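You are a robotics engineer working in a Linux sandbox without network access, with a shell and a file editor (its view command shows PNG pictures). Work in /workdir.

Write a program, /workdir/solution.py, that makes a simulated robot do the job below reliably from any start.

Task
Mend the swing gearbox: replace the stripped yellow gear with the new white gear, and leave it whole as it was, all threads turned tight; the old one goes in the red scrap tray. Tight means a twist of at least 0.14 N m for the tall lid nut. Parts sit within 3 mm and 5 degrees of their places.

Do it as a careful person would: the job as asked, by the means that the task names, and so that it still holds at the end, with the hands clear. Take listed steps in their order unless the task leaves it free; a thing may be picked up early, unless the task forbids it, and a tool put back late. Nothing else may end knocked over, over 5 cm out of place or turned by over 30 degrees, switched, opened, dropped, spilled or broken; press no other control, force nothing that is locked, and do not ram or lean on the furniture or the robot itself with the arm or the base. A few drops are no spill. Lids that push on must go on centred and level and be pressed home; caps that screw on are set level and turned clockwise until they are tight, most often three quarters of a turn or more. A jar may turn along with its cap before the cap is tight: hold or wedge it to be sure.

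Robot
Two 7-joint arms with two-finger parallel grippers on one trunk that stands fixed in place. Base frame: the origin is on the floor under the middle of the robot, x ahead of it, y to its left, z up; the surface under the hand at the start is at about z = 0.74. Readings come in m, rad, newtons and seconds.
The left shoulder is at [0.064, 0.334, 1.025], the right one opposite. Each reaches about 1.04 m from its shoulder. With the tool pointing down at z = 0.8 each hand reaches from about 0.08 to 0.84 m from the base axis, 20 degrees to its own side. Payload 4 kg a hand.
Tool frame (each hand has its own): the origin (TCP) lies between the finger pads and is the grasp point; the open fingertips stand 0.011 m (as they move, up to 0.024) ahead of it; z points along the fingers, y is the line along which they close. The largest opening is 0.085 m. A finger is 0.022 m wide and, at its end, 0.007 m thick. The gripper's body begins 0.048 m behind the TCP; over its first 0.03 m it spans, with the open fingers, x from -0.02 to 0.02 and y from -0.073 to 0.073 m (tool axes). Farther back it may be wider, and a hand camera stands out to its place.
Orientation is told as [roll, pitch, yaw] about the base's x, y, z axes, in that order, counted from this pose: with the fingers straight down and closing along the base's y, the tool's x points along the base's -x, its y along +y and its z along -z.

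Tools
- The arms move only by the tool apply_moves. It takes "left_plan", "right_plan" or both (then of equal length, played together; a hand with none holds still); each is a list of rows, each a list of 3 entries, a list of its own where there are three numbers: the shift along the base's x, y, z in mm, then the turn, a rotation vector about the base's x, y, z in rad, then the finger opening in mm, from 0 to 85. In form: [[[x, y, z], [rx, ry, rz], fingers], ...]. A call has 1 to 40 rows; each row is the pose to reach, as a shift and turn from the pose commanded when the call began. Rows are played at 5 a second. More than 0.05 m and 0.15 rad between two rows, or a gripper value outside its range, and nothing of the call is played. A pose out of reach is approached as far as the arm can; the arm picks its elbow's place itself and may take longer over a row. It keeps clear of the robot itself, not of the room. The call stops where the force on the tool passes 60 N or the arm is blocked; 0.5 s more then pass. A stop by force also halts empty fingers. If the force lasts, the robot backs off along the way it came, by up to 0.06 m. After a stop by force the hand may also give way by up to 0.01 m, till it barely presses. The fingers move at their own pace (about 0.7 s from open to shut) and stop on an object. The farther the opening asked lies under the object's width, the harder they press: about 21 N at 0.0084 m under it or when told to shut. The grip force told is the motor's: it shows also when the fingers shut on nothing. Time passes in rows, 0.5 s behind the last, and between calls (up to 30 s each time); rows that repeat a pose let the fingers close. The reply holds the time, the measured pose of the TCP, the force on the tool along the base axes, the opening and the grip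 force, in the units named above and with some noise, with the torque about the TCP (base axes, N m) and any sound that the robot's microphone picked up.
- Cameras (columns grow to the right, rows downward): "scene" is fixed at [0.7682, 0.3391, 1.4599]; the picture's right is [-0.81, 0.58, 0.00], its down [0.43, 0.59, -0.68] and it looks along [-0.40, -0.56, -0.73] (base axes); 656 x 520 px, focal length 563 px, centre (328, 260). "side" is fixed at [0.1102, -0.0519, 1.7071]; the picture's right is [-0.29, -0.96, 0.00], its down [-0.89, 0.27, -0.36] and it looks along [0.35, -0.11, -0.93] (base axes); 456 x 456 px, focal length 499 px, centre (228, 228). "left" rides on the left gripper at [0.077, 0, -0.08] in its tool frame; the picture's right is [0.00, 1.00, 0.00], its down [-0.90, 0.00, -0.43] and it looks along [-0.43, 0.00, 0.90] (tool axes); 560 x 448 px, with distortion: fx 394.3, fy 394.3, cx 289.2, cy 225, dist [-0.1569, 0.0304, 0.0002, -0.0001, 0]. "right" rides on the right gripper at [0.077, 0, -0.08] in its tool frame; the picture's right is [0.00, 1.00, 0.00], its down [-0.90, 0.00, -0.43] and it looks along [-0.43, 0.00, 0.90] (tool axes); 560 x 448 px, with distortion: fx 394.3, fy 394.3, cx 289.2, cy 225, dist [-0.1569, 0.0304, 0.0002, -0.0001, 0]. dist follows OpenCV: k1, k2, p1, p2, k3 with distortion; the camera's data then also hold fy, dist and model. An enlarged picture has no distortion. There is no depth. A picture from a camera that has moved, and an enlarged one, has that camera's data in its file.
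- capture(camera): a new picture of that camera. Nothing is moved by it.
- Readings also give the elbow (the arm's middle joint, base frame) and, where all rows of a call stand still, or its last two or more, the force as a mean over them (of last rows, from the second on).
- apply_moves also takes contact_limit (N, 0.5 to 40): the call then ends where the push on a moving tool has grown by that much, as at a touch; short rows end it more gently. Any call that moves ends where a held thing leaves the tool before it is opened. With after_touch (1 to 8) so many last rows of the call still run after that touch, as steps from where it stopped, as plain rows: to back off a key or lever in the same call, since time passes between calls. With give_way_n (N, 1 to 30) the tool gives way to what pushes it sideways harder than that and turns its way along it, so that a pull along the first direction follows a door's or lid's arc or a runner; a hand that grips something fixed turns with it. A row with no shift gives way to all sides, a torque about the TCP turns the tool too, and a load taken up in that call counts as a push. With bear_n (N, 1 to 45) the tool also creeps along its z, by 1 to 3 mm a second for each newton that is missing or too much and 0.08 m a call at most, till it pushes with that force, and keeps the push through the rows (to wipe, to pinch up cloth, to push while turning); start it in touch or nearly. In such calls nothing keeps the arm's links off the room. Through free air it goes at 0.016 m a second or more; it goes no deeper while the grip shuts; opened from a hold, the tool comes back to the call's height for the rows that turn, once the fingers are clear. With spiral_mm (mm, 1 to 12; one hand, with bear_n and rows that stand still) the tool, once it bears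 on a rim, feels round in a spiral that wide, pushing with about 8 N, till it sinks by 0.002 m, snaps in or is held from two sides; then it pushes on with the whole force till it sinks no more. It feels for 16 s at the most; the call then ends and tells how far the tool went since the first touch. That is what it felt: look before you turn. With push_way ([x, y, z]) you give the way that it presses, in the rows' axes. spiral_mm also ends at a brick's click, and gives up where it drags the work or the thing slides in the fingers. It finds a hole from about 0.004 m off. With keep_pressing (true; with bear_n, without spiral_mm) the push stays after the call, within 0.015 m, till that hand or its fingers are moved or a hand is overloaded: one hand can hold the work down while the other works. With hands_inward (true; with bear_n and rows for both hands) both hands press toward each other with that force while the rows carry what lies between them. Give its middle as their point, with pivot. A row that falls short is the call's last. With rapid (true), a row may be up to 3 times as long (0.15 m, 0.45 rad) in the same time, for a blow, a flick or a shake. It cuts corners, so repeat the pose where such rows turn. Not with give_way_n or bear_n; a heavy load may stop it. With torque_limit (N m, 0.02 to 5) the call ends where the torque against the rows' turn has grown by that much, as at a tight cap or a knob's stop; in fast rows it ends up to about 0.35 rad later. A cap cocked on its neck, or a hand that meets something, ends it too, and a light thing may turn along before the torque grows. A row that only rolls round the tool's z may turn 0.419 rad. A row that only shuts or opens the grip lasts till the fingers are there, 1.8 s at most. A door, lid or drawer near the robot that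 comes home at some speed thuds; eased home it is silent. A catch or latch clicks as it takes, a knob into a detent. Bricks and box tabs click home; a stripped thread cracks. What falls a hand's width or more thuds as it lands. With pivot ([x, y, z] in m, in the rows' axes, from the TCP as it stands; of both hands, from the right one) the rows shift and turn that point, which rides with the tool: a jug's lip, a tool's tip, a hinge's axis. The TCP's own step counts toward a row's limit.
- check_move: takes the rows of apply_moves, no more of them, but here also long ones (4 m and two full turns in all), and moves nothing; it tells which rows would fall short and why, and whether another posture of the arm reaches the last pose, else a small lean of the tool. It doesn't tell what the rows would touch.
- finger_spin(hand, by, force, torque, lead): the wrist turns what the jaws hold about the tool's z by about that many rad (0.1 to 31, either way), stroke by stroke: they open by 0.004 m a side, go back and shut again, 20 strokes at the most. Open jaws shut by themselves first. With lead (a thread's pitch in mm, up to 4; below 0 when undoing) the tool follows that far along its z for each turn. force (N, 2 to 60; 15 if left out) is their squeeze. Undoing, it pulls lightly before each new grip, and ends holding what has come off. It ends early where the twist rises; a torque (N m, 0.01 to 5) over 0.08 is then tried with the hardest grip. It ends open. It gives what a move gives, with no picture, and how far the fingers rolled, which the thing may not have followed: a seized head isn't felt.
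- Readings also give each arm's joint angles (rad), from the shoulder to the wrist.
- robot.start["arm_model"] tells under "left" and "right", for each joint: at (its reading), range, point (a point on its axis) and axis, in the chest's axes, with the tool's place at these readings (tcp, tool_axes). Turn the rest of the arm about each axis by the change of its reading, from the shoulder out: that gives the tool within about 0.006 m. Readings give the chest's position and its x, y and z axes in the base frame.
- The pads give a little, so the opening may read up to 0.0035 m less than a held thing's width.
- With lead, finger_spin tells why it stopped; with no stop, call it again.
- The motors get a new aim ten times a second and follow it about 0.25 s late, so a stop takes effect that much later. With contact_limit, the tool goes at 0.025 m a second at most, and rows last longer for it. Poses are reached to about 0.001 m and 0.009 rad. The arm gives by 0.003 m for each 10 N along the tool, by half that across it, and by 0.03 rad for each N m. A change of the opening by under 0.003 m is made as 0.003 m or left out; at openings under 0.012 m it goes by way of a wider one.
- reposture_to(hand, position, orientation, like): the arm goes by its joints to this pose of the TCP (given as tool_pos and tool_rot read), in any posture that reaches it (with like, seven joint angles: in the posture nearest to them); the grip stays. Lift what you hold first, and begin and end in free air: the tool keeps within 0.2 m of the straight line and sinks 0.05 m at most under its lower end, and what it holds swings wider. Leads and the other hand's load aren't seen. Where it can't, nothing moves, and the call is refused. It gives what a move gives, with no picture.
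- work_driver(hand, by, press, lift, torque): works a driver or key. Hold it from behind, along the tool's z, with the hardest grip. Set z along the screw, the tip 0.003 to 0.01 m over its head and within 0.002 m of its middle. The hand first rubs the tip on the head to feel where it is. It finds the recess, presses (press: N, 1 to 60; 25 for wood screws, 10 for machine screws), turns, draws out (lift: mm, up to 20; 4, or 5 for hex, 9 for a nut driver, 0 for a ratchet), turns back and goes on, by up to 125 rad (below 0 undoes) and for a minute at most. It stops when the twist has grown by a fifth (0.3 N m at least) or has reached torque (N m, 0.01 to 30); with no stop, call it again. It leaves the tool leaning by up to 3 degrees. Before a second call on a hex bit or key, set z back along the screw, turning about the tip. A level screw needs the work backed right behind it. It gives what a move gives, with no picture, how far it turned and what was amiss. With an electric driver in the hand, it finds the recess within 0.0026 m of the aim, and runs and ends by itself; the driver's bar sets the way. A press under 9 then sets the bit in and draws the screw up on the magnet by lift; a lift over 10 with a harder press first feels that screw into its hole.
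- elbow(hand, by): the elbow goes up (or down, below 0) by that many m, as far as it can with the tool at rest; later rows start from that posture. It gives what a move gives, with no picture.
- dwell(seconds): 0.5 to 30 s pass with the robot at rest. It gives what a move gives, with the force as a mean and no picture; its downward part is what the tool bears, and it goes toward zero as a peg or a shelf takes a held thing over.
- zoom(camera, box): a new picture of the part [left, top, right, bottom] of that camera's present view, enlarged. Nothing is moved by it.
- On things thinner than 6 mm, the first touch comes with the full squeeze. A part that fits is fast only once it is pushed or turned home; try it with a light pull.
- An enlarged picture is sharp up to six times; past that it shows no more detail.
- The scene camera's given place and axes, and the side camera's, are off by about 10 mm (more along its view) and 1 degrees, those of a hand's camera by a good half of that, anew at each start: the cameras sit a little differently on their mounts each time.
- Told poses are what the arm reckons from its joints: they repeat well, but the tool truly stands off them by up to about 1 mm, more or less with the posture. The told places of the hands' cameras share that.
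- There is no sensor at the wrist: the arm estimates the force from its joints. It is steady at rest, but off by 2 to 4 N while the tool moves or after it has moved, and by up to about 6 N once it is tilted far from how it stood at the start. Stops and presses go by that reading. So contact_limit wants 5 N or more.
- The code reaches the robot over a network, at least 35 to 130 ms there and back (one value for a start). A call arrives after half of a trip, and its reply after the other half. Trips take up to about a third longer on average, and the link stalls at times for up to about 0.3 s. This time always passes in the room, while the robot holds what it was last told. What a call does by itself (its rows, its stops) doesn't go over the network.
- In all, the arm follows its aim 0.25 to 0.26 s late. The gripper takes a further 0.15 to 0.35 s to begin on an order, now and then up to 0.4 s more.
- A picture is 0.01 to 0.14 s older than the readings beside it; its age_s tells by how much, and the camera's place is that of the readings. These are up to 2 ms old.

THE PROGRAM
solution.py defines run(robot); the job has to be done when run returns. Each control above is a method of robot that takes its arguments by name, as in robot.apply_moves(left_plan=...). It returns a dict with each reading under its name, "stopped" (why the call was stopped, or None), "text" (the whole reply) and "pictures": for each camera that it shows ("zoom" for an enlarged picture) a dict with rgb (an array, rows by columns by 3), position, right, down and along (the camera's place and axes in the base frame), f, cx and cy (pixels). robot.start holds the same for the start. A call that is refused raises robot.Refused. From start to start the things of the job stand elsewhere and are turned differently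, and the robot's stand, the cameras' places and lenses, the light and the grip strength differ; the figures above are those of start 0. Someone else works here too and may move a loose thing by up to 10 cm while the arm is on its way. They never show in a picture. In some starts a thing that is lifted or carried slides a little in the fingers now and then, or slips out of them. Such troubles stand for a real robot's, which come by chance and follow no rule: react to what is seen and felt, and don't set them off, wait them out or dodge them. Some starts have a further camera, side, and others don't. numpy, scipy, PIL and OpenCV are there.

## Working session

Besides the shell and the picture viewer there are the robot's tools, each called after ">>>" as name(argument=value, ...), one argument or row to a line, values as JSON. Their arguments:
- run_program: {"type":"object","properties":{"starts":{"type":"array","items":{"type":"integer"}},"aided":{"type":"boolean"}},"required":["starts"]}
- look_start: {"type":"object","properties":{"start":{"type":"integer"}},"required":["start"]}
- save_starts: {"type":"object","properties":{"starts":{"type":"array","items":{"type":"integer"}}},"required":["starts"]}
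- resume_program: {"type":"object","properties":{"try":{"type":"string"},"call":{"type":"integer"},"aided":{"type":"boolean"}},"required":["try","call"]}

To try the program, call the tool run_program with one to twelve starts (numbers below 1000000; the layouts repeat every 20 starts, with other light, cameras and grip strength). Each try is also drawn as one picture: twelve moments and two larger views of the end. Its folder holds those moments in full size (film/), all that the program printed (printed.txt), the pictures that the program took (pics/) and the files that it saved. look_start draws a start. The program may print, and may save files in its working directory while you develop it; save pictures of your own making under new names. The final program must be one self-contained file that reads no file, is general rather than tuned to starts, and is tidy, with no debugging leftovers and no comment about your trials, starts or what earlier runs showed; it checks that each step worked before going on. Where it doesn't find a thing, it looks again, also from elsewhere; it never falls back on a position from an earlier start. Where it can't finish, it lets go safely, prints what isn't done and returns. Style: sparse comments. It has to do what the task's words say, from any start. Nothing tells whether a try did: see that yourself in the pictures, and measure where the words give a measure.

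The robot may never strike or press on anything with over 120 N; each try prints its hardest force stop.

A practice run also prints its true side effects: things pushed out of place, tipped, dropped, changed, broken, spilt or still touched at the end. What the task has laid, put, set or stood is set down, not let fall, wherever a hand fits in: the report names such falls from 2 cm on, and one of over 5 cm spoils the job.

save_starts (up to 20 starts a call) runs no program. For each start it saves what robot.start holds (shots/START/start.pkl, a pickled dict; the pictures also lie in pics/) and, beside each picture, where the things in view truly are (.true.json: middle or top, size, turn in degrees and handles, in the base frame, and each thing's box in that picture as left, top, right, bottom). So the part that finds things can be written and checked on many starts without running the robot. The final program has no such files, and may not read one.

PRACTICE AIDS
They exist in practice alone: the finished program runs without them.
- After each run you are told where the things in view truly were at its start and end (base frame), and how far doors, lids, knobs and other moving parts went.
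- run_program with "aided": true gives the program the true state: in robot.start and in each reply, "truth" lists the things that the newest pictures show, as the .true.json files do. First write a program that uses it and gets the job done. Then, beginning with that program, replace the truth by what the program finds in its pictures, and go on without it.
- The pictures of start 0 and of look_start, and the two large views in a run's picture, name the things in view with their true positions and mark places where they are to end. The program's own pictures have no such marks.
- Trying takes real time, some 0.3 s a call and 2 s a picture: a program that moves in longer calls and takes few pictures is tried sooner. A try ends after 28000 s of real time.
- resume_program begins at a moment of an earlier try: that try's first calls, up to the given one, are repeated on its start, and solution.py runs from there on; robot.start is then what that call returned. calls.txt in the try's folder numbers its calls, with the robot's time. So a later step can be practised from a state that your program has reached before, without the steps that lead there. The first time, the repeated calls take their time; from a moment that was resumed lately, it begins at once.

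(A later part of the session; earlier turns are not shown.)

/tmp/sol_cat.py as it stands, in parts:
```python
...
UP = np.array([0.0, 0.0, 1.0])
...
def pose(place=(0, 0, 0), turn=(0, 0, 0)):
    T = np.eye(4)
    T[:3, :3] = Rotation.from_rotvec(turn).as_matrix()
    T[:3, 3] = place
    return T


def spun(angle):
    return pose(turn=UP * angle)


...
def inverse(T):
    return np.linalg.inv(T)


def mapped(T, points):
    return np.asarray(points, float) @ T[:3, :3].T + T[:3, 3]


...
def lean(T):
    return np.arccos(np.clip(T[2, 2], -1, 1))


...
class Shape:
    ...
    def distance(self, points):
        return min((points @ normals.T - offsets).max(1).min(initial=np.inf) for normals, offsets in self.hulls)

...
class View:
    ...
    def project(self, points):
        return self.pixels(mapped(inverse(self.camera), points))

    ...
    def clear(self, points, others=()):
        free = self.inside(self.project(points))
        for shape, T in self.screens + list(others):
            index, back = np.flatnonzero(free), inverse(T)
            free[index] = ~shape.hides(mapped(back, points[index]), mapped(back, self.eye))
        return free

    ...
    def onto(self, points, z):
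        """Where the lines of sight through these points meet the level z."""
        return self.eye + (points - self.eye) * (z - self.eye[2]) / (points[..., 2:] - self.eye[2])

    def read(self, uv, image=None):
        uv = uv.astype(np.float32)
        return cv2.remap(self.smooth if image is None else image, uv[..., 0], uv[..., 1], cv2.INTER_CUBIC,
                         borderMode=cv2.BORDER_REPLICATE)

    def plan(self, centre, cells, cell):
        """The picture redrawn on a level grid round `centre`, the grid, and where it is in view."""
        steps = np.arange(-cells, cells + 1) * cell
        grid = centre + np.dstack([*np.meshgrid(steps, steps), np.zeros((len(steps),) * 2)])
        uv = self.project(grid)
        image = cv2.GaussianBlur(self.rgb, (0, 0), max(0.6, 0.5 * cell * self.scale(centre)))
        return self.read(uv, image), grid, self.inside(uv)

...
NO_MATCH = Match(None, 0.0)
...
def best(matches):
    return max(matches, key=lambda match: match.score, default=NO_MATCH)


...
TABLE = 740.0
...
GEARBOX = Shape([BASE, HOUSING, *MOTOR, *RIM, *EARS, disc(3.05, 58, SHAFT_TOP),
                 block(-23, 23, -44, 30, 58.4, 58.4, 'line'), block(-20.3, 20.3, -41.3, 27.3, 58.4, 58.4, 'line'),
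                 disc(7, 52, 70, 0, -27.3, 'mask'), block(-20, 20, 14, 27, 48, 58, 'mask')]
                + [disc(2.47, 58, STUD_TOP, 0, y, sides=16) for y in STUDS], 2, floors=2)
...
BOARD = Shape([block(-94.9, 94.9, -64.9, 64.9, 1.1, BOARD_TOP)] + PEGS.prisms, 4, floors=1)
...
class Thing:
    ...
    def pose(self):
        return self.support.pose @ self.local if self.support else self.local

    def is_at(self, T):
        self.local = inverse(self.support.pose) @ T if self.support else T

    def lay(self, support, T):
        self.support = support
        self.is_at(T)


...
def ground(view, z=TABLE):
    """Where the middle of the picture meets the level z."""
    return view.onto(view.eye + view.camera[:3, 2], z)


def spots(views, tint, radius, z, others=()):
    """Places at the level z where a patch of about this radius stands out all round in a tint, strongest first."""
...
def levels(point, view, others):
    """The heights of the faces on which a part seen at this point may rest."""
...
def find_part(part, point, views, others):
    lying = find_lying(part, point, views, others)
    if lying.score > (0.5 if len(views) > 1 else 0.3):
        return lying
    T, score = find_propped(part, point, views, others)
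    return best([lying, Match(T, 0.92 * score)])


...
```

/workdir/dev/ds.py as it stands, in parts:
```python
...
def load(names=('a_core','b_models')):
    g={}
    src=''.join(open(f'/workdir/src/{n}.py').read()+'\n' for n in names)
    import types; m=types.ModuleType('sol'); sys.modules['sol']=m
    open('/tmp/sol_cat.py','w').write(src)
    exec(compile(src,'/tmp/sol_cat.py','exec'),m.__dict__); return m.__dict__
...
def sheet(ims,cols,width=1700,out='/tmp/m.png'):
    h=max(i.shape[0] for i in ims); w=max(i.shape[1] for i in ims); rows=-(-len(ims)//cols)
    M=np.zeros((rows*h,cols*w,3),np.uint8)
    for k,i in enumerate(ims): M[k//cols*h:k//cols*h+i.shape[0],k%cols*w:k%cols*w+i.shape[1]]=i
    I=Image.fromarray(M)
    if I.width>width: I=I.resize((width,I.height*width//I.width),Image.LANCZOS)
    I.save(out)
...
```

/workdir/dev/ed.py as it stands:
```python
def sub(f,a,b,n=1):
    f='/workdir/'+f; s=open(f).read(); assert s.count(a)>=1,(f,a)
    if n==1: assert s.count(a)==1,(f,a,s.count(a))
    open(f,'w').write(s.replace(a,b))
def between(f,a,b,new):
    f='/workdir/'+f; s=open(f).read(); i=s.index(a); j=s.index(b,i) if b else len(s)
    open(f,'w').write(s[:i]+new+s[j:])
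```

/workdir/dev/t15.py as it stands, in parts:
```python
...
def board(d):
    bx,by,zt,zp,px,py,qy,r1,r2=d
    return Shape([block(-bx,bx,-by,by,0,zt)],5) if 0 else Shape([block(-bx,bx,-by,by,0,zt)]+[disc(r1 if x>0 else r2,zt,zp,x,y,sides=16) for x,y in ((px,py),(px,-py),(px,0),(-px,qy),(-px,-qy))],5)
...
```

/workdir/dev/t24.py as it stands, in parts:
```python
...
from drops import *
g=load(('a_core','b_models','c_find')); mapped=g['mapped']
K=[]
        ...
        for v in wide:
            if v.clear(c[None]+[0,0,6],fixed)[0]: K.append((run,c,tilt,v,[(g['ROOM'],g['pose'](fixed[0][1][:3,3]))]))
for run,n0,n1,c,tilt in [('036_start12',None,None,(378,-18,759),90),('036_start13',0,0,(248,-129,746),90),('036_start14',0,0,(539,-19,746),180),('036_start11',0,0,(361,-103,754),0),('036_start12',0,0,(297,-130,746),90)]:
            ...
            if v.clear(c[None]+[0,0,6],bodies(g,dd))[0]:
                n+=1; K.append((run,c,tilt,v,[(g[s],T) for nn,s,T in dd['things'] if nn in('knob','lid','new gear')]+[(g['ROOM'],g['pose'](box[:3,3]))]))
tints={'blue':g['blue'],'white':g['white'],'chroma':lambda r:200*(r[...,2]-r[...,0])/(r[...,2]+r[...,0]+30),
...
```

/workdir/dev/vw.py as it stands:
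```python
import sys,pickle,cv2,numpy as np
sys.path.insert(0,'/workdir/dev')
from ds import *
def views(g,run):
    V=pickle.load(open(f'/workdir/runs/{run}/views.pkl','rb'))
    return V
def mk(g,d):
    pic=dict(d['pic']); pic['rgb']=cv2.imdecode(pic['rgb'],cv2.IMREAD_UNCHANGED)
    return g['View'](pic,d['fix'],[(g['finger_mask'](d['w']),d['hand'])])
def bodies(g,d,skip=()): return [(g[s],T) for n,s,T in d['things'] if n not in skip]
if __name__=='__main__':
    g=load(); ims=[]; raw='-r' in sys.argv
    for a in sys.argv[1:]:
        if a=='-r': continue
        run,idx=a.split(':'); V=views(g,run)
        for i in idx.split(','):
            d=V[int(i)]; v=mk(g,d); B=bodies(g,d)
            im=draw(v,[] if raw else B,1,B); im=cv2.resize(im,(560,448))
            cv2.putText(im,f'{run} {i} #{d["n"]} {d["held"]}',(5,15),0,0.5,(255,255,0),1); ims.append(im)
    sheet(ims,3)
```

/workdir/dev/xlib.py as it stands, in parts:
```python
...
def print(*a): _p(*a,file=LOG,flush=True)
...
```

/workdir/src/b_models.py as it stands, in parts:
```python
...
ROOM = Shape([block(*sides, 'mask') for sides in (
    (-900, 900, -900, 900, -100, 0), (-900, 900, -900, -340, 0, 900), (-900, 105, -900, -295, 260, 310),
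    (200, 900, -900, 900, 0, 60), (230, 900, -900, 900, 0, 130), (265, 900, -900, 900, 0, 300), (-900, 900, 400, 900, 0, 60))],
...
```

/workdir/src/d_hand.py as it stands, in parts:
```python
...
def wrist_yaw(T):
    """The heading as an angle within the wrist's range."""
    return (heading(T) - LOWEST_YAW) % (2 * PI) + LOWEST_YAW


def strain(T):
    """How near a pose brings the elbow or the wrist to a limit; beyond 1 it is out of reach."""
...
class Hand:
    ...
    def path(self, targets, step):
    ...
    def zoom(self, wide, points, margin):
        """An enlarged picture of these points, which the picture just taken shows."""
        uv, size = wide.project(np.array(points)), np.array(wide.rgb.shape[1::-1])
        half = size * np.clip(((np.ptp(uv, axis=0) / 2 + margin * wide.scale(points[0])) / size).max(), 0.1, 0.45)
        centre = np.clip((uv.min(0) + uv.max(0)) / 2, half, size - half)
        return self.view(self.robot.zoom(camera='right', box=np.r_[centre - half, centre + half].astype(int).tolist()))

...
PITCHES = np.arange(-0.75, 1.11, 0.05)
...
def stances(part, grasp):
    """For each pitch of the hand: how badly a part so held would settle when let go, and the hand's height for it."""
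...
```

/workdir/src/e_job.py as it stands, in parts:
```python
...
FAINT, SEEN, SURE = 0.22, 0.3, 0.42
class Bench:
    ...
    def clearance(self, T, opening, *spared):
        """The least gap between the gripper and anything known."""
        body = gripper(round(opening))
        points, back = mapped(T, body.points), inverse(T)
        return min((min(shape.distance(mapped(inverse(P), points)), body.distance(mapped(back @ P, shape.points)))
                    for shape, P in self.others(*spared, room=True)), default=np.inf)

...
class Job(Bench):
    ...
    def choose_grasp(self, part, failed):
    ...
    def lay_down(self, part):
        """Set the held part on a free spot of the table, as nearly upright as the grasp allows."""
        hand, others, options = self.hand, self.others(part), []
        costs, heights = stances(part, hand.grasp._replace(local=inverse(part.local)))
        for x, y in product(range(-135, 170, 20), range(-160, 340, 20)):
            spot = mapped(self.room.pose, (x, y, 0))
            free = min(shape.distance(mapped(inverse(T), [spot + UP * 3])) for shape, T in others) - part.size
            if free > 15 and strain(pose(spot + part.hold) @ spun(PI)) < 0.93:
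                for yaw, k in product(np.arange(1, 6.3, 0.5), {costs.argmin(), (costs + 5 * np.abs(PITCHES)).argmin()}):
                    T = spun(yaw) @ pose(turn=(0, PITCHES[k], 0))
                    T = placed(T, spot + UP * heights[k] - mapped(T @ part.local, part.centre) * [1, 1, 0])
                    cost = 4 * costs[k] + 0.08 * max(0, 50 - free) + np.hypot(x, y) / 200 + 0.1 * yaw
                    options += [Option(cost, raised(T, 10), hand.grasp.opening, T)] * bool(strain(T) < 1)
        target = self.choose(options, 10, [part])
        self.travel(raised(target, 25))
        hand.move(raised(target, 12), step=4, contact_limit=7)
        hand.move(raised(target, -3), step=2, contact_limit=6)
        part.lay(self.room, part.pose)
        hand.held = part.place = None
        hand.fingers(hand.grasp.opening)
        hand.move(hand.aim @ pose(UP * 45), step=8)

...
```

```bash
cd /workdir; python3 - <<'EOF'
s=open('dev/t24.py').read()
s=s[:s.index("tints={")]
s=s.replace("[(g['ROOM'],g['pose'](fixed[0][1][:3,3]))]))","[(g['ROOM'],g['pose'](fixed[0][1][:3,3]))],fixed))").replace("[(g['ROOM'],g['pose'](box[:3,3]))]))","[(g['ROOM'],g['pose'](box[:3,3]))],bodies(g,dd)))")
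s+='''
R=[]; ims=[]
for run,c,tilt,v,k,B in K:
    f=lambda k: g['spots']([v],g['blue'],9,755.,k)
    S=f(k),f(k+B)
    r=[next((i for i,s in enumerate(S_) if np.linalg.norm(s-v.onto(c,755.))<14),99) for S_ in S]
    R.append(r); print(run,c.round(),tilt,r,flush=True)
    if r[1]>2:
        im=v.rgb.astype(np.uint8).copy()
        for i,s in enumerate(S[1][:8]): cv2.putText(im,str(i),tuple(v.project(s[None])[0].astype(int)+[4,-4]),0,.6,(0,255,0),2)
        cv2.circle(im,tuple(v.project(c[None])[0].astype(int)),16,(255,0,255),1); ims.append(im)
R=np.array(R); print((R<1).sum(0),(R<3).sum(0),(R<5).sum(0),len(R)); sheet(ims[::max(1,len(ims)//9)][:9],3)
'''
open('dev/t25.py','w').write(s)
EOF
OMP_NUM_THREADS=1 python3 dev/t25.py | awk '{printf "%s | ",$0} NR%3==0{print ""}'
```

```text
11 [ 311. -118.  746.] 180 [4, 3] | 11 [ 311. -118.  746.] 180 [5, 5] | 11 [ 311. -118.  746.] 180 [2, 2] | 
11 [ 311. -118.  746.] 180 [3, 3] | 11 [ 311. -118.  746.] 180 [4, 2] | 11 [ 311. -118.  746.] 180 [5, 1] | 
12 [293.   1. 758.] 0 [1, 2] | 12 [293.   1. 758.] 0 [1, 2] | 12 [293.   1. 758.] 0 [1, 1] | 
12 [293.   1. 758.] 0 [0, 0] | 13 [278.  63. 758.] 0 [1, 1] | 13 [278.  63. 758.] 0 [1, 1] | 
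13 [278.  63. 758.] 0 [1, 1] | 14 [ 439. -154.  754.] 90 [2, 4] | 14 [ 439. -154.  754.] 90 [3, 5] | 
14 [ 439. -154.  754.] 90 [99, 4] | 15 [357. -44. 746.] 0 [2, 0] | 15 [357. -44. 746.] 0 [2, 2] | 
15 [357. -44. 746.] 0 [2, 2] | 15 [357. -44. 746.] 0 [2, 2] | 15 [357. -44. 746.] 0 [1, 1] | 
15 [357. -44. 746.] 0 [2, 1] | 16 [292.  66. 758.] 0 [1, 1] | 16 [292.  66. 758.] 0 [99, 99] | 
2 [294. -61. 746.] 0 [1, 1] | 2 [294. -61. 746.] 0 [4, 1] | 6 [339.  30. 758.] 90 [1, 1] | 
6 [339.  30. 758.] 90 [2, 2] | 6 [339.  30. 758.] 90 [1, 1] | 6 [339.  30. 758.] 90 [0, 0] | 
6 [339.  30. 758.] 90 [99, 99] | 7 [316. -39. 746.] 90 [4, 3] | 7 [316. -39. 746.] 90 [2, 2] | 
7 [316. -39. 746.] 90 [99, 99] | 7 [316. -39. 746.] 90 [5, 2] | 7 [316. -39. 746.] 90 [2, 1] | 
9 [301.  51. 758.] 0 [3, 1] | 9 [301.  51. 758.] 0 [1, 1] | 9 [301.  51. 758.] 0 [0, 0] | 
49 [ 381. -107.  754.] 90 [7, 5] | 49 [ 381. -107.  754.] 90 [1, 0] | 49 [ 381. -107.  754.] 90 [1, 0] | 
49 [ 381. -107.  754.] 90 [1, 99] | 49 [ 381. -107.  754.] 90 [1, 99] | 49 [ 381. -107.  754.] 90 [1, 1] | 
50 [ 365. -156.  754.] 0 [8, 99] | 50 [ 365. -156.  754.] 0 [2, 0] | 50 [ 365. -156.  754.] 0 [1, 0] | 
50 [ 365. -156.  754.] 0 [2, 2] | 50 [ 365. -156.  754.] 0 [6, 3] | 50 [ 365. -156.  754.] 0 [2, 0] | 
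50 [ 365. -156.  754.] 0 [99, 99] | 50 [ 365. -156.  754.] 0 [1, 0] | 036_start12 [378. -18. 759.] 90 [6, 1] | 
036_start12 [378. -18. 759.] 90 [6, 4] | 036_start12 [378. -18. 759.] 90 [2, 1] | 036_start12 [378. -18. 759.] 90 [4, 3] | 
036_start12 [378. -18. 759.] 90 [7, 2] | 036_start13 [ 248. -129.  746.] 90 [1, 0] | 036_start13 [ 248. -129.  746.] 90 [0, 0] | 
036_start14 [539. -19. 746.] 180 [4, 2] | 036_start11 [ 361. -103.  754.] 0 [0, 0] | 036_start12 [ 297. -130.  746.] 90 [4, 2] | 
036_start12 [ 297. -130.  746.] 90 [5, 2] | 036_start12 [ 297. -130.  746.] 90 [5, 2] | 036_start12 [ 297. -130.  746.] 90 [5, 2] | 
036_start12 [ 297. -130.  746.] 90 [5, 2] | [ 5 13] [39 49] [49 57] 67 | 
```

View /tmp/m.png

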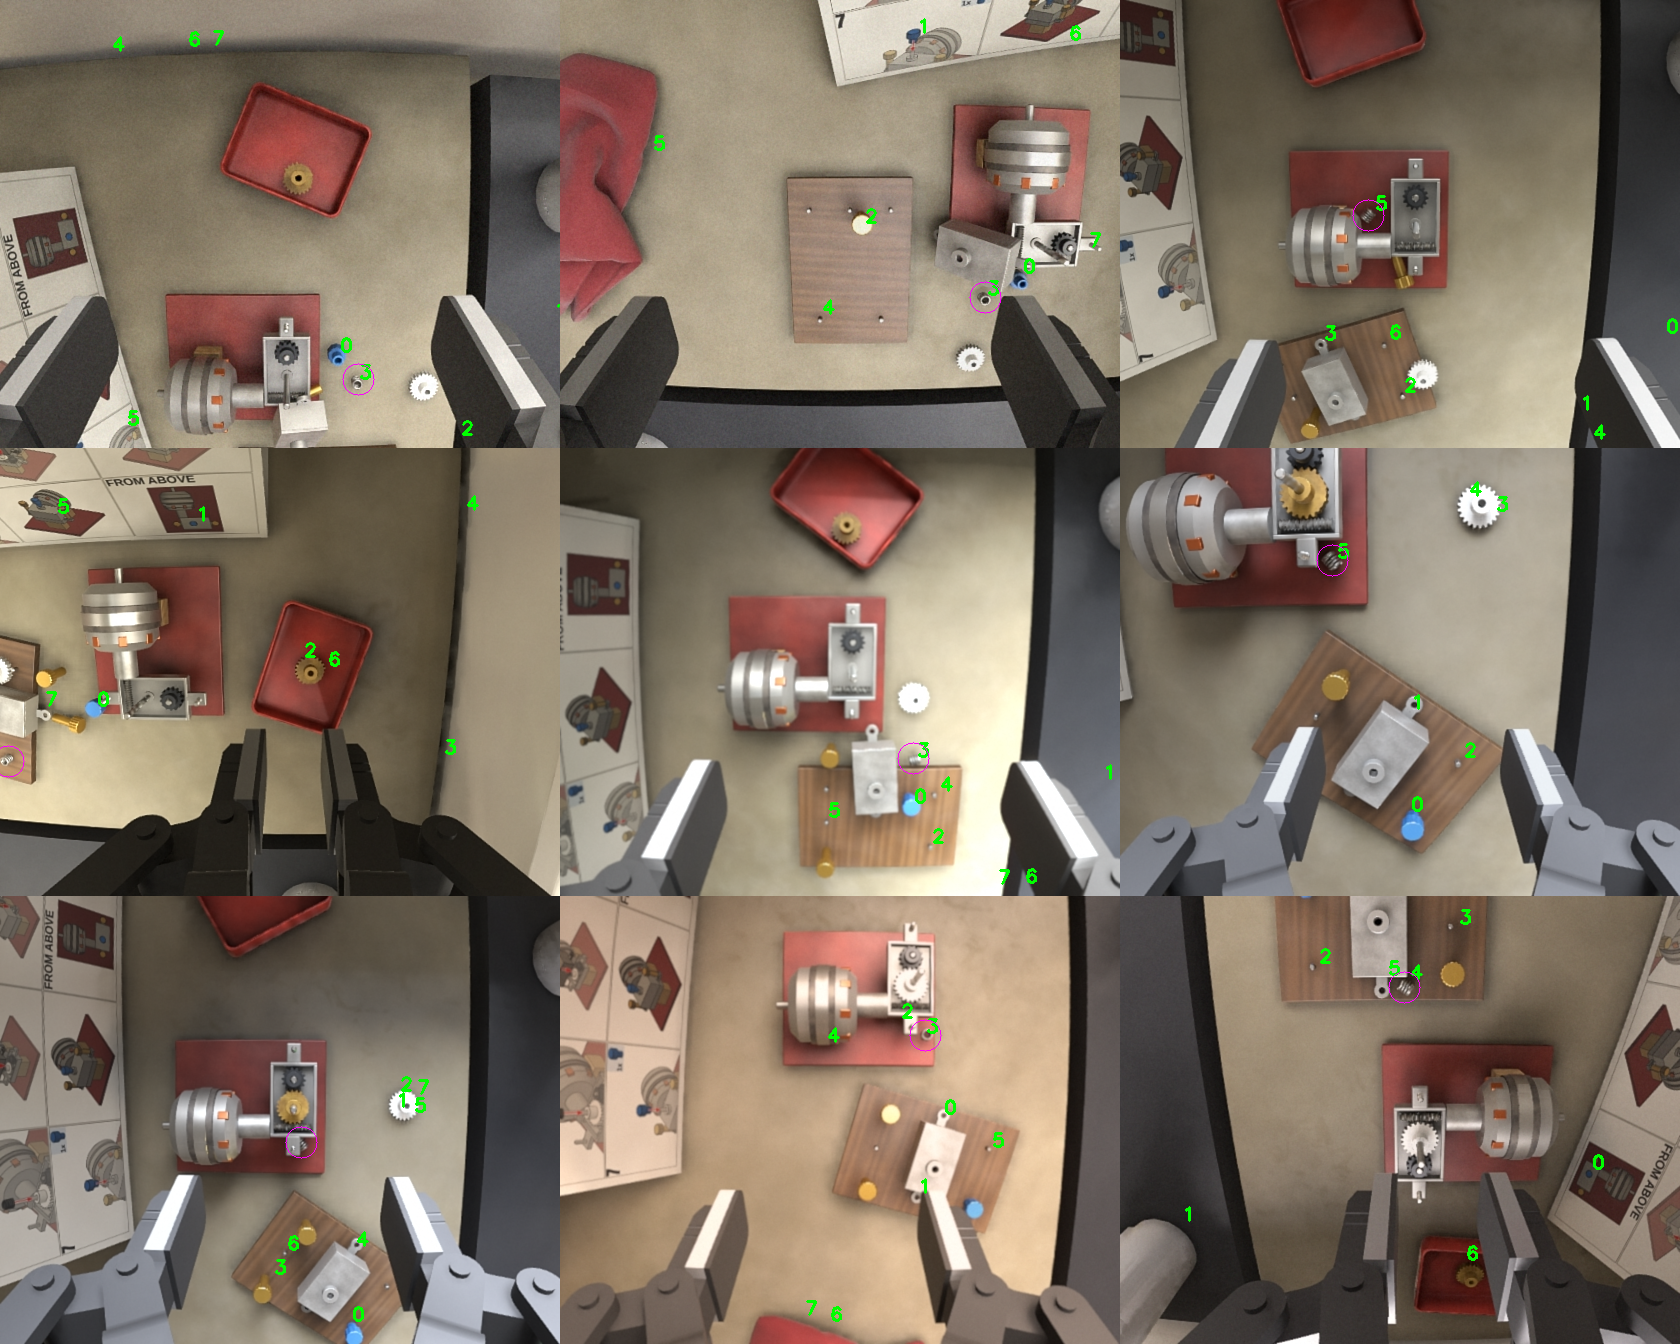

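```bash
cd /workdir; python3 - <<'EOF'
import json,glob
for s in (12,11,3):
    for f in sorted(glob.glob(f'shots/{s}/pics/*scene*.true.json')):
        d=json.load(open(f)); d=d if isinstance(d,list) else d.get('things',d)
        for t in d: print(s,{k:v for k,v in t.items() if k!='box'})
EOF
cat > /tmp/p.py <<'EOF'
import sys,glob; sys.path.insert(0,'/workdir/dev')
from vw import *
g=load(('a_core','b_models','c_find'))
ims=[]
for run in sorted(glob.glob('/workdir/runs/035_*')):
    run=run.split('/')[-1]; V=views(g,run); box=[T for n,s,T in V[-1]['things'] if n=='gearbox'][0][:3,3]
    acc=np.zeros((401,401,3)); 
    for d in V[:3]:
        d=dict(d,fix=V[-1]['fix']); v=mk(g,d); im,grid,seen=v.plan(box,200,2.0); free=v.clear(grid.reshape(-1,3)).reshape(seen.shape)
        acc[free]=im[free]
    im=acc.astype(np.uint8).copy()
    for x in (-150,165,200): cv2.line(im,(200+x//2,0),(200+x//2,400),(0,255,0),1)
    cv2.putText(im,run,(3,14),0,.5,(255,255,0),1); ims.append(im)
sheet(ims,4)
EOF
python3 /tmp/p.py
```

```text
12 {'name': 'new white gear', 'centre': [0.297, -0.184, 0.75], 'size': [0.031, 0.031, 0.02], 'yaw': 138.0, 'tilt': 0, 'foot_top_z': [0.74, 0.76]}
12 {'name': 'gearbox lid', 'centre': [0.39, -0.157, 0.816], 'size': [0.112, 0.046, 0.037], 'yaw': -90.0, 'tilt': 0, 'foot_top_z': [0.798, 0.835]}
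12 {'name': 'tall lid nut', 'centre': [0.39, -0.108, 0.822], 'size': [0.02, 0.02, 0.04], 'yaw': -90.0, 'tilt': 0, 'foot_top_z': [0.802, 0.842]}
12 {'name': 'tall lid nut', 'centre': [0.39, -0.206, 0.822], 'size': [0.02, 0.02, 0.04], 'yaw': -90.0, 'tilt': 0, 'foot_top_z': [0.802, 0.842]}
12 {'name': 'blue swing knob', 'centre': [0.39, -0.15, 0.851], 'size': [0.02, 0.02, 0.025], 'yaw': -90.0, 'tilt': 0, 'foot_top_z': [0.839, 0.864]}
12 {'name': 'scrap', 'top': [0.455, -0.353, 0.744], 'size': [0.094, 0.124], 'yaw': -96.0}
12 {'name': 'gearbox leaflet', 'centre': [0.686, -0.092, 0.873], 'size': [0.42, 0.193, 0.265], 'yaw': -104.0, 'tilt': 0, 'foot_top_z': [0.74, 1.005]}
12 {'name': 'red scrap tray', 'centre': [0.455, -0.353, 0.754], 'size': [0.1, 0.13, 0.028], 'yaw': -96.0, 'tilt': 0, 'foot_top_z': [0.74, 0.768]}
12 {'name': 'table fan motor', 'centre': [0.439, -0.147, 0.795], 'size': [0.15, 0.17, 0.111], 'yaw': -90.0, 'tilt': 0, 'foot_top_z': [0.74, 0.851]}
12 {'name': 'gearbox parts board', 'centre': [0.355, 0.035, 0.75], 'size': [0.13, 0.19, 0.021], 'yaw': -90.0, 'tilt': 0, 'foot_top_z': [0.74, 0.761]}
11 {'name': 'new white gear', 'centre': [0.314, -0.069, 0.75], 'size': [0.031, 0.031, 0.02], 'yaw': -126.0, 'tilt': 0, 'foot_top_z': [0.74, 0.76]}
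11 {'name': 'gearbox lid', 'centre': [0.39, -0.157, 0.816], 'size': [0.112, 0.046, 0.037], 'yaw': -90.0, 'tilt': 0, 'foot_top_z': [0.798, 0.835]}
11 {'name': 'tall lid nut', 'centre': [0.39, -0.108, 0.822], 'size': [0.02, 0.02, 0.04], 'yaw': -90.0, 'tilt': 0, 'foot_top_z': [0.802, 0.842]}
11 {'name': 'tall lid nut', 'centre': [0.39, -0.206, 0.822], 'size': [0.02, 0.02, 0.04], 'yaw': -90.0, 'tilt': 0, 'foot_top_z': [0.802, 0.842]}
11 {'name': 'blue swing knob', 'centre': [0.39, -0.15, 0.851], 'size': [0.02, 0.02, 0.025], 'yaw': -90.0, 'tilt': 0, 'foot_top_z': [0.839, 0.864]}
11 {'name': 'scrap', 'top': [0.379, -0.375, 0.744], 'size': [0.094, 0.124], 'yaw': -113.0}
11 {'name': 'red scrap tray', 'centre': [0.379, -0.375, 0.754], 'size': [0.1, 0.13, 0.028], 'yaw': -113.0, 'tilt': 0, 'foot_top_z': [0.74, 0.768]}
11 {'name': 'gearbox leaflet', 'centre': [0.677, -0.14, 0.873], 'size': [0.42, 0.193, 0.265], 'yaw': -79.0, 'tilt': 0, 'foot_top_z': [0.74, 1.005]}
11 {'name': 'table fan motor', 'centre': [0.439, -0.147, 0.795], 'size': [0.15, 0.17, 0.111], 'yaw': -90.0, 'tilt': 0, 'foot_top_z': [0.74, 0.851]}
11 {'name': 'gearbox parts board', 'centre': [0.355, 0.035, 0.75], 'size': [0.13, 0.19, 0.021], 'yaw': -90.0, 'tilt': 0, 'foot_top_z': [0.74, 0.761]}
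3 {'name': 'new white gear', 'centre': [0.332, 0.106, 0.758], 'size': [0.031, 0.031, 0.02], 'yaw': 44.0, 'tilt': 41, 'foot_top_z': [0.736, 0.779]}
3 {'name': 'gearbox lid', 'centre': [0.39, -0.157, 0.816], 'size': [0.112, 0.046, 0.037], 'yaw': -90.0, 'tilt': 0, 'foot_top_z': [0.798, 0.835]}
3 {'name': 'tall lid nut', 'centre': [0.39, -0.108, 0.822], 'size': [0.02, 0.02, 0.04], 'yaw': -90.0, 'tilt': 0, 'foot_top_z': [0.802, 0.842]}
3 {'name': 'tall lid nut', 'centre': [0.39, -0.206, 0.822], 'size': [0.02, 0.02, 0.04], 'yaw': -90.0, 'tilt': 0, 'foot_top_z': [0.802, 0.842]}
3 {'name': 'blue swing knob', 'centre': [0.39, -0.15, 0.851], 'size': [0.02, 0.02, 0.025], 'yaw': -90.0, 'tilt': 0, 'foot_top_z': [0.839, 0.864]}
3 {'name': 'scrap', 'top': [0.344, -0.333, 0.744], 'size': [0.094, 0.124], 'yaw': -116.0}
3 {'name': 'red scrap tray', 'centre': [0.344, -0.333, 0.754], 'size': [0.1, 0.13, 0.028], 'yaw': -116.0, 'tilt': 0, 'foot_top_z': [0.74, 0.768]}
3 {'name': 'table fan motor', 'centre': [0.439, -0.147, 0.795], 'size': [0.15, 0.17, 0.111], 'yaw': -90.0, 'tilt': 0, 'foot_top_z': [0.74, 0.851]}
3 {'name': 'gearbox parts board', 'centre': [0.422, 0.052, 0.75], 'size': [0.13, 0.19, 0.021], 'yaw': -113.0, 'tilt': 0, 'foot_top_z': [0.74, 0.761]}
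3 {'name': 'gearbox leaflet', 'centre': [0.718, -0.091, 0.873], 'size': [0.42, 0.193, 0.265], 'yaw': -83.0, 'tilt': 0, 'foot_top_z': [0.74, 1.005]}
```

View /tmp/m.png

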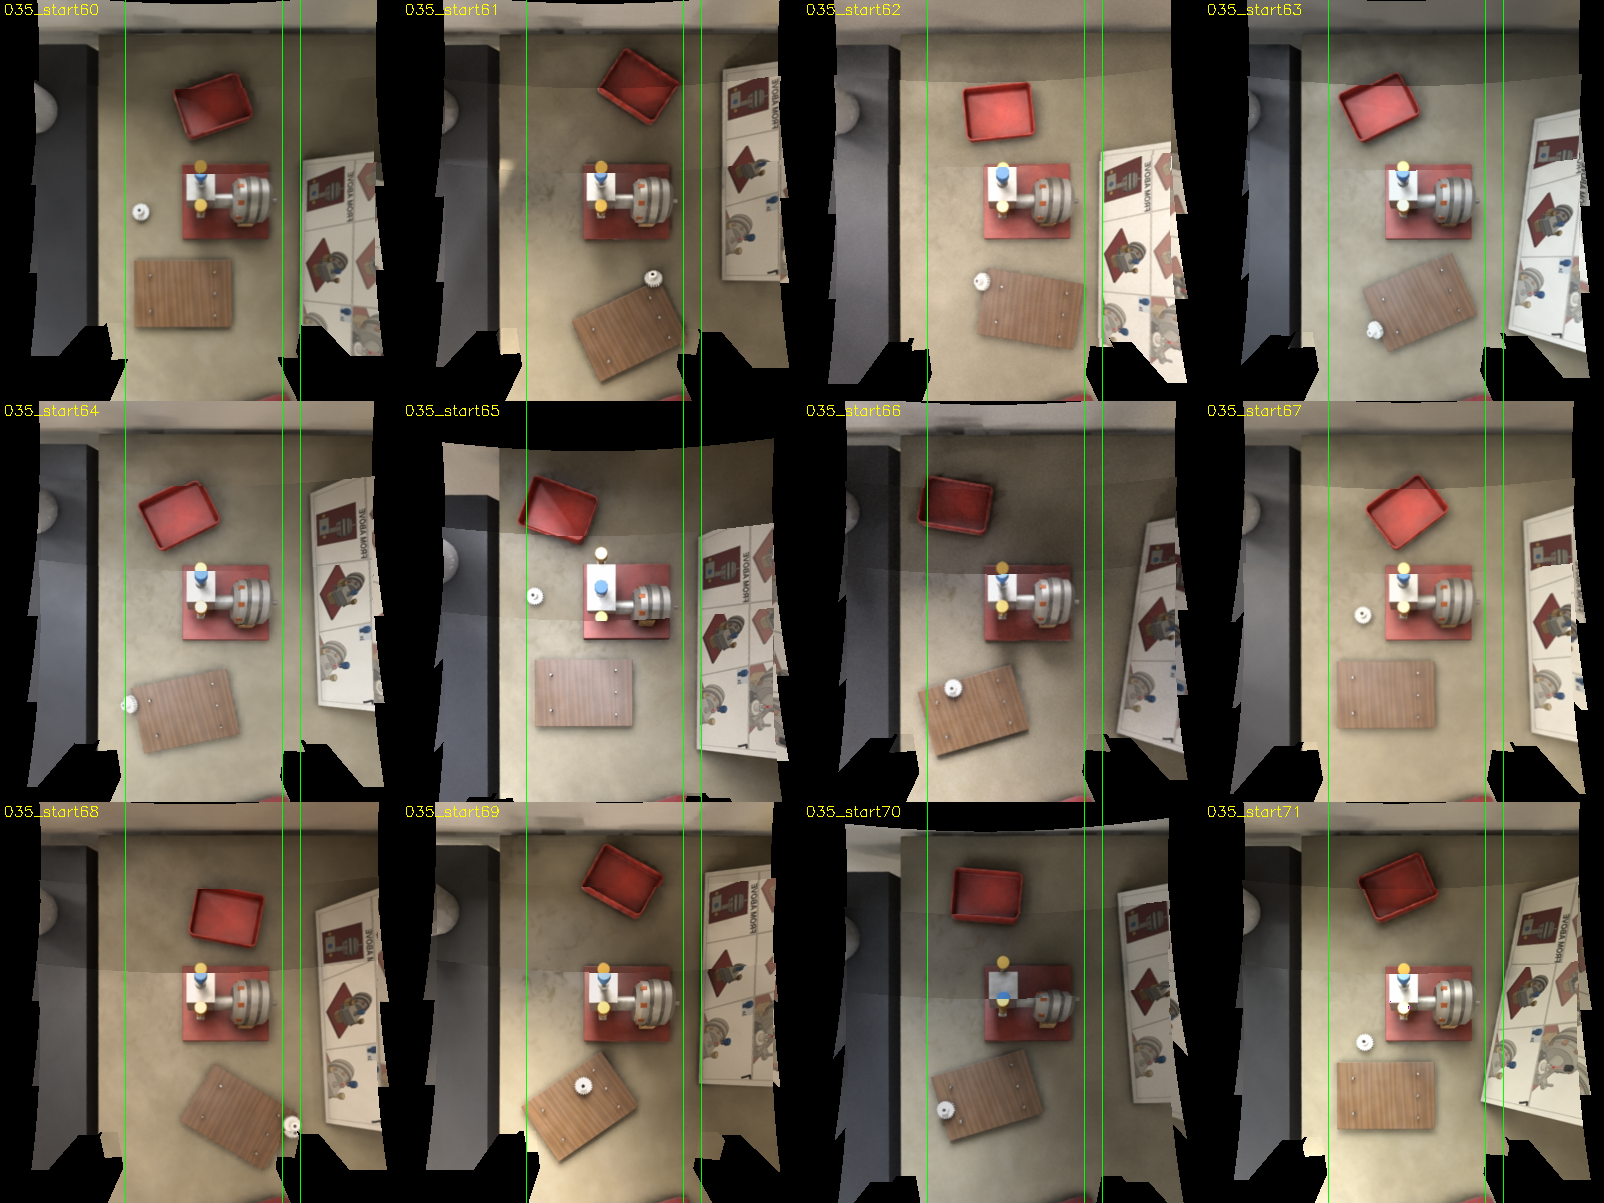

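```bash
cd /workdir; cat > /tmp/e3.py <<'EOF'
import sys; sys.path.insert(0,'/workdir/dev')
from ed import *
sub('src/b_models.py',"(-900, 900, -900, 900, -100, 0)","(-205, 900, -330, 900, -100, 0)")
sub('src/e_job.py',"product(range(-135, 170, 20)","product(range(-135, 130, 20)")
EOF
python3 /tmp/e3.py; sed -i "s/f=lambda k: g\['spots'\](\[v\],g\['blue'\],9,755.,k)/f=lambda k: [s for s in g['spots']([v],g['blue'],9,755.,k) if g['levels'](s,v,k)]/" dev/t25.py;  OMP_NUM_THREADS=1 python3 dev/t25.py | sed 's/\[[^]]*\]//' | awk '{printf "%s | ",$0} NR%8==0{print ""}'
```

```text
11  180 [3, 2] | 11  180 [4, 4] | 11  180 [1, 1] | 11  180 [3, 3] | 11  180 [4, 2] | 11  180 [5, 1] | 12  0 [1, 2] | 12  0 [1, 2] | 
12  0 [1, 1] | 12  0 [0, 0] | 13  0 [1, 1] | 13  0 [1, 1] | 13  0 [1, 1] | 14  90 [1, 3] | 14  90 [2, 3] | 14  90 [99, 4] | 
15  0 [2, 0] | 15  0 [2, 2] | 15  0 [1, 1] | 15  0 [2, 2] | 15  0 [1, 1] | 15  0 [2, 1] | 16  0 [1, 1] | 16  0 [99, 99] | 
2  0 [1, 1] | 2  0 [4, 1] | 6  90 [1, 1] | 6  90 [1, 1] | 6  90 [1, 1] | 6  90 [0, 0] | 6  90 [99, 99] | 7  90 [3, 2] | 
7  90 [1, 1] | 7  90 [99, 99] | 7  90 [5, 2] | 7  90 [2, 1] | 9  0 [3, 1] | 9  0 [1, 1] | 9  0 [0, 0] | 49  90 [7, 5] | 
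49  90 [1, 0] | 49  90 [1, 0] | 49  90 [1, 99] | 49  90 [1, 99] | 49  90 [1, 1] | 50  0 [8, 99] | 50  0 [2, 0] | 50  0 [1, 0] | 
50  0 [2, 2] | 50  0 [6, 3] | 50  0 [2, 0] | 50  0 [99, 99] | 50  0 [1, 0] | 036_start12  90 [6, 1] | 036_start12  90 [5, 3] | 036_start12  90 [2, 1] | 
036_start12  90 [4, 3] | 036_start12  90 [7, 2] | 036_start13  90 [1, 0] | 036_start13  90 [0, 0] | 036_start14  180 [4, 2] | 036_start11  0 [0, 0] | 036_start12  90 [4, 2] | 036_start12  90 [5, 2] | 
036_start12  90 [5, 2] | 036_start12  90 [5, 2] | 036_start12  90 [5, 2] |  [40 51] [50 59] 67 | 
```

```bash
cd /workdir; cat > /tmp/e4.py <<'EOF'
import sys; sys.path.insert(0,'/workdir/dev')
from ed import *
between('src/e_job.py','    def find_loose(self','        if guess.score < FAINT:','''    def likely_spots(self, part, wide):
        """Where a picture may show the part: on things of other colours, or on open ground."""
        unlike = [other for other in self.parts if other.tint is not part.tint and other.paint is not part.paint]
        others, places = self.others(room=True), []
        for known, count in (self.others(self.gearbox, self.board, self.tray, *unlike, room=True), 3), (others, 4):
            places += [spot for spot in spots([wide], part.tint, part.size, TABLE + 15, known)
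                       if levels(spot, wide, others) and all(np.linalg.norm(spot - seen) > part.size for seen in places)][:count]
        return places

    def find_loose(self, part, wide):
        """Enlarge the likeliest spots of the picture just taken, and measure the best of them from near."""
        others, guess = self.others(part, room=True), NO_MATCH
        for spot in self.likely_spots(part, wide):
            if guess.score < 0.55:
                guess = best([guess, find_part(part, spot, [self.hand.zoom(wide, [spot], 22 + 1.3 * part.size)], others)])
''')
EOF
python3 /tmp/e4.py; dev/build.sh; OMP_NUM_THREADS=1 python3 dev/mkcases.py | head -1;  OMP_NUM_THREADS=1 python3 dev/t20.py all
```

```text
1511 solution.py
127 Counter({'nut': 38, 'lid': 22, 'new': 17, 'spring': 17, 'knob': 17, 'old': 16})
Still running in the background as job /tmp/bash_jobs.1000/1ef33fa50475 (pid 9596).
```

```bash
cd /workdir; cat > dev/t26.py <<'EOF'
"""planner on made-up lying parts"""
import sys,time; sys.path.insert(0,'/workdir/dev')
from vw import *
g=load(('a_core','b_models','c_find','d_hand','e_job')); globals().update({k:v for k,v in g.items() if not k.startswith('__') and k not in('views',)})
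st=pickle.load(open('/workdir/shots/1/start.pkl','rb'))
class R: start=st; Refused=Exception
g['Hand'].reaches=lambda s,*a: True
V=pickle.load(open('/workdir/runs/035_start60/views.pkl','rb')); th={n:P for n,s,P in V[-1]['things']}
rng=np.random.default_rng(1)
for kind in sys.argv[1].split(','):
  for k in range(int(sys.argv[2])):
    job=Job(R)
    for t in job.gearbox,job.board,job.tray: t.is_at(th[t.name])
    job.room.is_at(pose(job.gearbox.pose[:3,3]))
    p={'new':job.new,'nut':job.nuts[0],'knob':job.knob,'lid':job.lid,'spring':job.spring}[kind]
    tilt,h=p.rests[1 if len(sys.argv)<4 else int(sys.argv[3])]
    while True:
        c=job.gearbox.pose[:3,3]+[rng.uniform(-150,150),rng.uniform(-150,300),h]
        for s,P,z in (BOARD,job.board.pose,12),(GEARBOX,job.gearbox.pose,8):
            if s.distance(mapped(inverse(P),[c-UP*(h-3)]))<0: c=c+UP*z
        if min(s.distance(mapped(inverse(P),[c+UP*4])) for s,P in job.others(p))>min(h+3,p.size): break
    T=pose(c)@spun(rng.uniform(0,6.28))@pose(turn=(tilt,0,0))@pose(-p.centre)
    p.lay(job.room,T); t=time.time()
    gr=job.choose_grasp(p,[]); H=T@gr.local; costs,hs=stances(p,gr); i=costs.argmin()
    end=pose(UP*hs[i])@pose(turn=(0,PITCHES[i],0))@inverse(gr.local)
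    print(kind,(c-job.gearbox.pose[:3,3]).round(),'w%.0f o%.0f'%(gr.width,gr.opening),'lean %.2f yaw %.1f'%(lean(H),wrist_yaw(H)),'mid',mapped(inverse(gr.local),p.centre).round(),'clr %.1f'%job.clearance(H,gr.opening),
      'cost %.2f pitch %.2f tilt %.2f fall %.1f'%(costs[i],PITCHES[i],lean(end),mapped(end,p.corners)[:,2].min()),'strain %.2f'%strain(H),'%.0fs'%(time.time()-t),flush=True)
EOF
sleep 200; cat /tmp/bash_jobs.1000/1ef33fa50475/stdout
```

```text
1511 solution.py
127 Counter({'nut': 38, 'lid': 22, 'new': 17, 'spring': 17, 'knob': 17, 'old': 16})
```

```bash
cd /workdir; cat /tmp/bash_jobs.1000/1ef33fa50475/stdout; OMP_NUM_THREADS=1 python3 dev/t26.py spring 10 & OMP_NUM_THREADS=1 python3 dev/t26.py nut,knob 5 > /tmp/o2; wait; cat /tmp/o2
```

```text
1511 solution.py
127 Counter({'nut': 38, 'lid': 22, 'new': 17, 'spring': 17, 'knob': 17, 'old': 16})
BAD 6:11 lid t43 z790: far 0.52 t109 [-35  29 -10] | near 0.26 t62 [ -1.2  -1.7 -23.1] 46+47s
ok  6:14 spring t90 z754: far 0.42 t93 [1 2 0] | near 0.42 t88 [1.8 1.5 0.2] 0+3s
ok  6:14 nut t81 z756: far 0.30 t177 [ 1 -1  2] | near 0.39 t79 [ 0.6  0.9 -1. ] 1+7s
ok  6:14 knob t180 z752: far 0.42 t180 [1 1 0] | near 0.38 t177 [0.9 0.1 1. ] 0+4s
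BAD 6:16 spring t0 z758: far 0.52 t0 [-1 -1  0] | near 0.52 t12 [-0.9  0.3 -1.3] 0+4s
ok  6:3 nut t13 z773: far 0.25 t0 [ 2  2 -3] | near 0.36 t13 [-2.  -0.1 -2.4] 3+7s
ok  6:6 nut t83 z749: far 0.51 t81 [ 0  1 -1] | near 0.36 t81 [0.6 1.  0. ] 0+4s
ok  6:6 nut t14 z773: far 0.49 t8 [1 3 0] | near 0.34 t10 [ 0.5  2.2 -0.4] 1+7s
ok  6:6 knob t180 z764: far 0.47 t177 [0 2 1] | near 0.41 t178 [-0.5  2.5  1.5] 1+7s
ok  6:6 spring t90 z758: far 0.46 t89 [1 1 1] | near 0.41 t88 [1.1 2.3 0.5] 0+4s
ok  34:0#316 old t90 z805: far 0.31 t88 [  0   4 -10] | near 0.41 t89 [0.1 1.  1.3] 7+21s
ok  36:13#365 spring t90 z746: far 0.41 t90 [ 2 -1  1] | near 0.39 t88 [ 1.7 -0.5  0.8] 0+4s
ok  36:13#581 lid t49 z833: far 0.38 t138 [ 5  0 -3] | near 0.33 t49 [0.4 0.9 0.5] 112+270s
ok  36:7#240 new t124 z751: far 0.32 t118 [ 4 14 -5] | near 0.29 t125 [-0.3  0.3  1.7] 3+9s
good 103 of 105 sure 91 wrong&sure 1 mean time 15.7
spring [  4. 278.   7.] w14 o28 lean 0.00 yaw 2.5 mid [ -0.  -0. -19.] clr 2.2 cost 0.51 pitch 1.10 tilt 0.47 fall 4.1 strain 0.42 1s
spring [-23. 222.  19.] w14 o28 lean 0.00 yaw 4.1 mid [  5.  -0. -19.] clr 1.7 cost 0.35 pitch 1.10 tilt 0.47 fall -0.0 strain 0.37 0s
spring [76. 92.  7.] w14 o20 lean 0.00 yaw 5.2 mid [  5.   0. -19.] clr 0.5 cost 1.57 pitch 0.00 tilt 1.57 fall -0.0 strain 0.57 2s
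spring [-14. -90.   7.] w14 o28 lean 0.00 yaw 4.1 mid [ -5.  -0. -19.] clr 0.6 cost 1.57 pitch 0.00 tilt 1.57 fall 0.0 strain 0.67 2s
spring [-89. -32.   7.] w14 o28 lean 0.00 yaw 6.3 mid [  5.   0. -19.] clr 2.2 cost 0.35 pitch 1.10 tilt 0.47 fall -0.0 strain 0.94 1s
spring [-66.  68.   7.] w14 o28 lean 0.00 yaw 1.4 mid [  5.  -0. -19.] clr 2.2 cost 0.35 pitch 1.10 tilt 0.47 fall -0.0 strain 0.76 1s
spring [138. 176.   7.] w14 o28 lean 0.00 yaw 5.0 mid [  5.  -0. -19.] clr 2.2 cost 0.35 pitch 1.10 tilt 0.47 fall -0.0 strain 0.48 0s
spring [-67. -78.   7.] w14 o28 lean 0.00 yaw 1.4 mid [  5.   0. -19.] clr 2.2 cost 0.35 pitch 1.10 tilt 0.47 fall -0.0 strain 0.85 1s
spring [  5. -98.   7.] w14 o20 lean 0.00 yaw 5.5 mid [  5.  -0. -19.] clr -0.7 cost 0.35 pitch 1.10 tilt 0.47 fall -0.0 strain 0.66 3s
spring [ 83. 126.   7.] w14 o20 lean 0.00 yaw 1.0 mid [ -0.  -0. -19.] clr 1.8 cost 0.52 pitch 1.10 tilt 0.47 fall 4.3 strain 0.90 1s
nut [  4. 278.   8.] w11 o25 lean 0.30 yaw 2.5 mid [ -5.  -0. -19.] clr 1.9 cost 0.12 pitch 1.10 tilt 0.02 fall -0.0 strain 0.45 3s
nut [-23. 222.  20.] w20 o34 lean 0.30 yaw 4.1 mid [ 12.  -0. -22.] clr 0.3 cost 0.12 pitch 1.10 tilt 0.02 fall 0.0 strain 0.64 0s
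nut [76. 92.  8.] w40 o46 lean 0.15 yaw 2.1 mid [ -5.  -0. -18.] clr -3.6 cost 1.50 pitch 0.00 tilt 1.57 fall 0.0 strain 0.54 7s
nut [-14. -90.   8.] w11 o25 lean 0.00 yaw 4.1 mid [ -5.   0. -17.] clr 1.3 cost 1.42 pitch 0.00 tilt 1.42 fall -0.0 strain 0.67 8s
nut [-89. -32.   8.] w20 o34 lean 0.00 yaw 3.1 mid [ -9.  -0. -16.] clr 0.8 cost 1.42 pitch 0.00 tilt 1.42 fall -0.0 strain 0.87 1s
knob [-66.  68.  10.] w20 o34 lean 0.00 yaw 1.4 mid [  4.  -0. -17.] clr 2.9 cost 1.57 pitch 0.00 tilt 1.57 fall 0.0 strain 0.76 2s
knob [138. 176.  10.] w20 o34 lean 0.45 yaw 5.0 mid [  4.  -0. -20.] clr 0.8 cost 0.12 pitch 1.10 tilt 0.02 fall -0.0 strain 0.73 0s
knob [-67. -78.  10.] w20 o34 lean 0.00 yaw 1.4 mid [  4.  -0. -17.] clr 3.1 cost 1.57 pitch 0.00 tilt 1.57 fall 0.0 strain 0.85 2s
knob [  5. -98.  10.] w25 o31 lean 0.30 yaw 3.9 mid [  5.  -0. -18.] clr -0.2 cost 1.57 pitch 0.00 tilt 1.57 fall -0.0 strain 0.91 14s
knob [ 83. 126.  10.] w25 o39 lean 0.00 yaw 2.6 mid [ -0.  -0. -16.] clr 3.1 cost 1.57 pitch 0.00 tilt 1.57 fall 0.0 strain 0.36 3s
```

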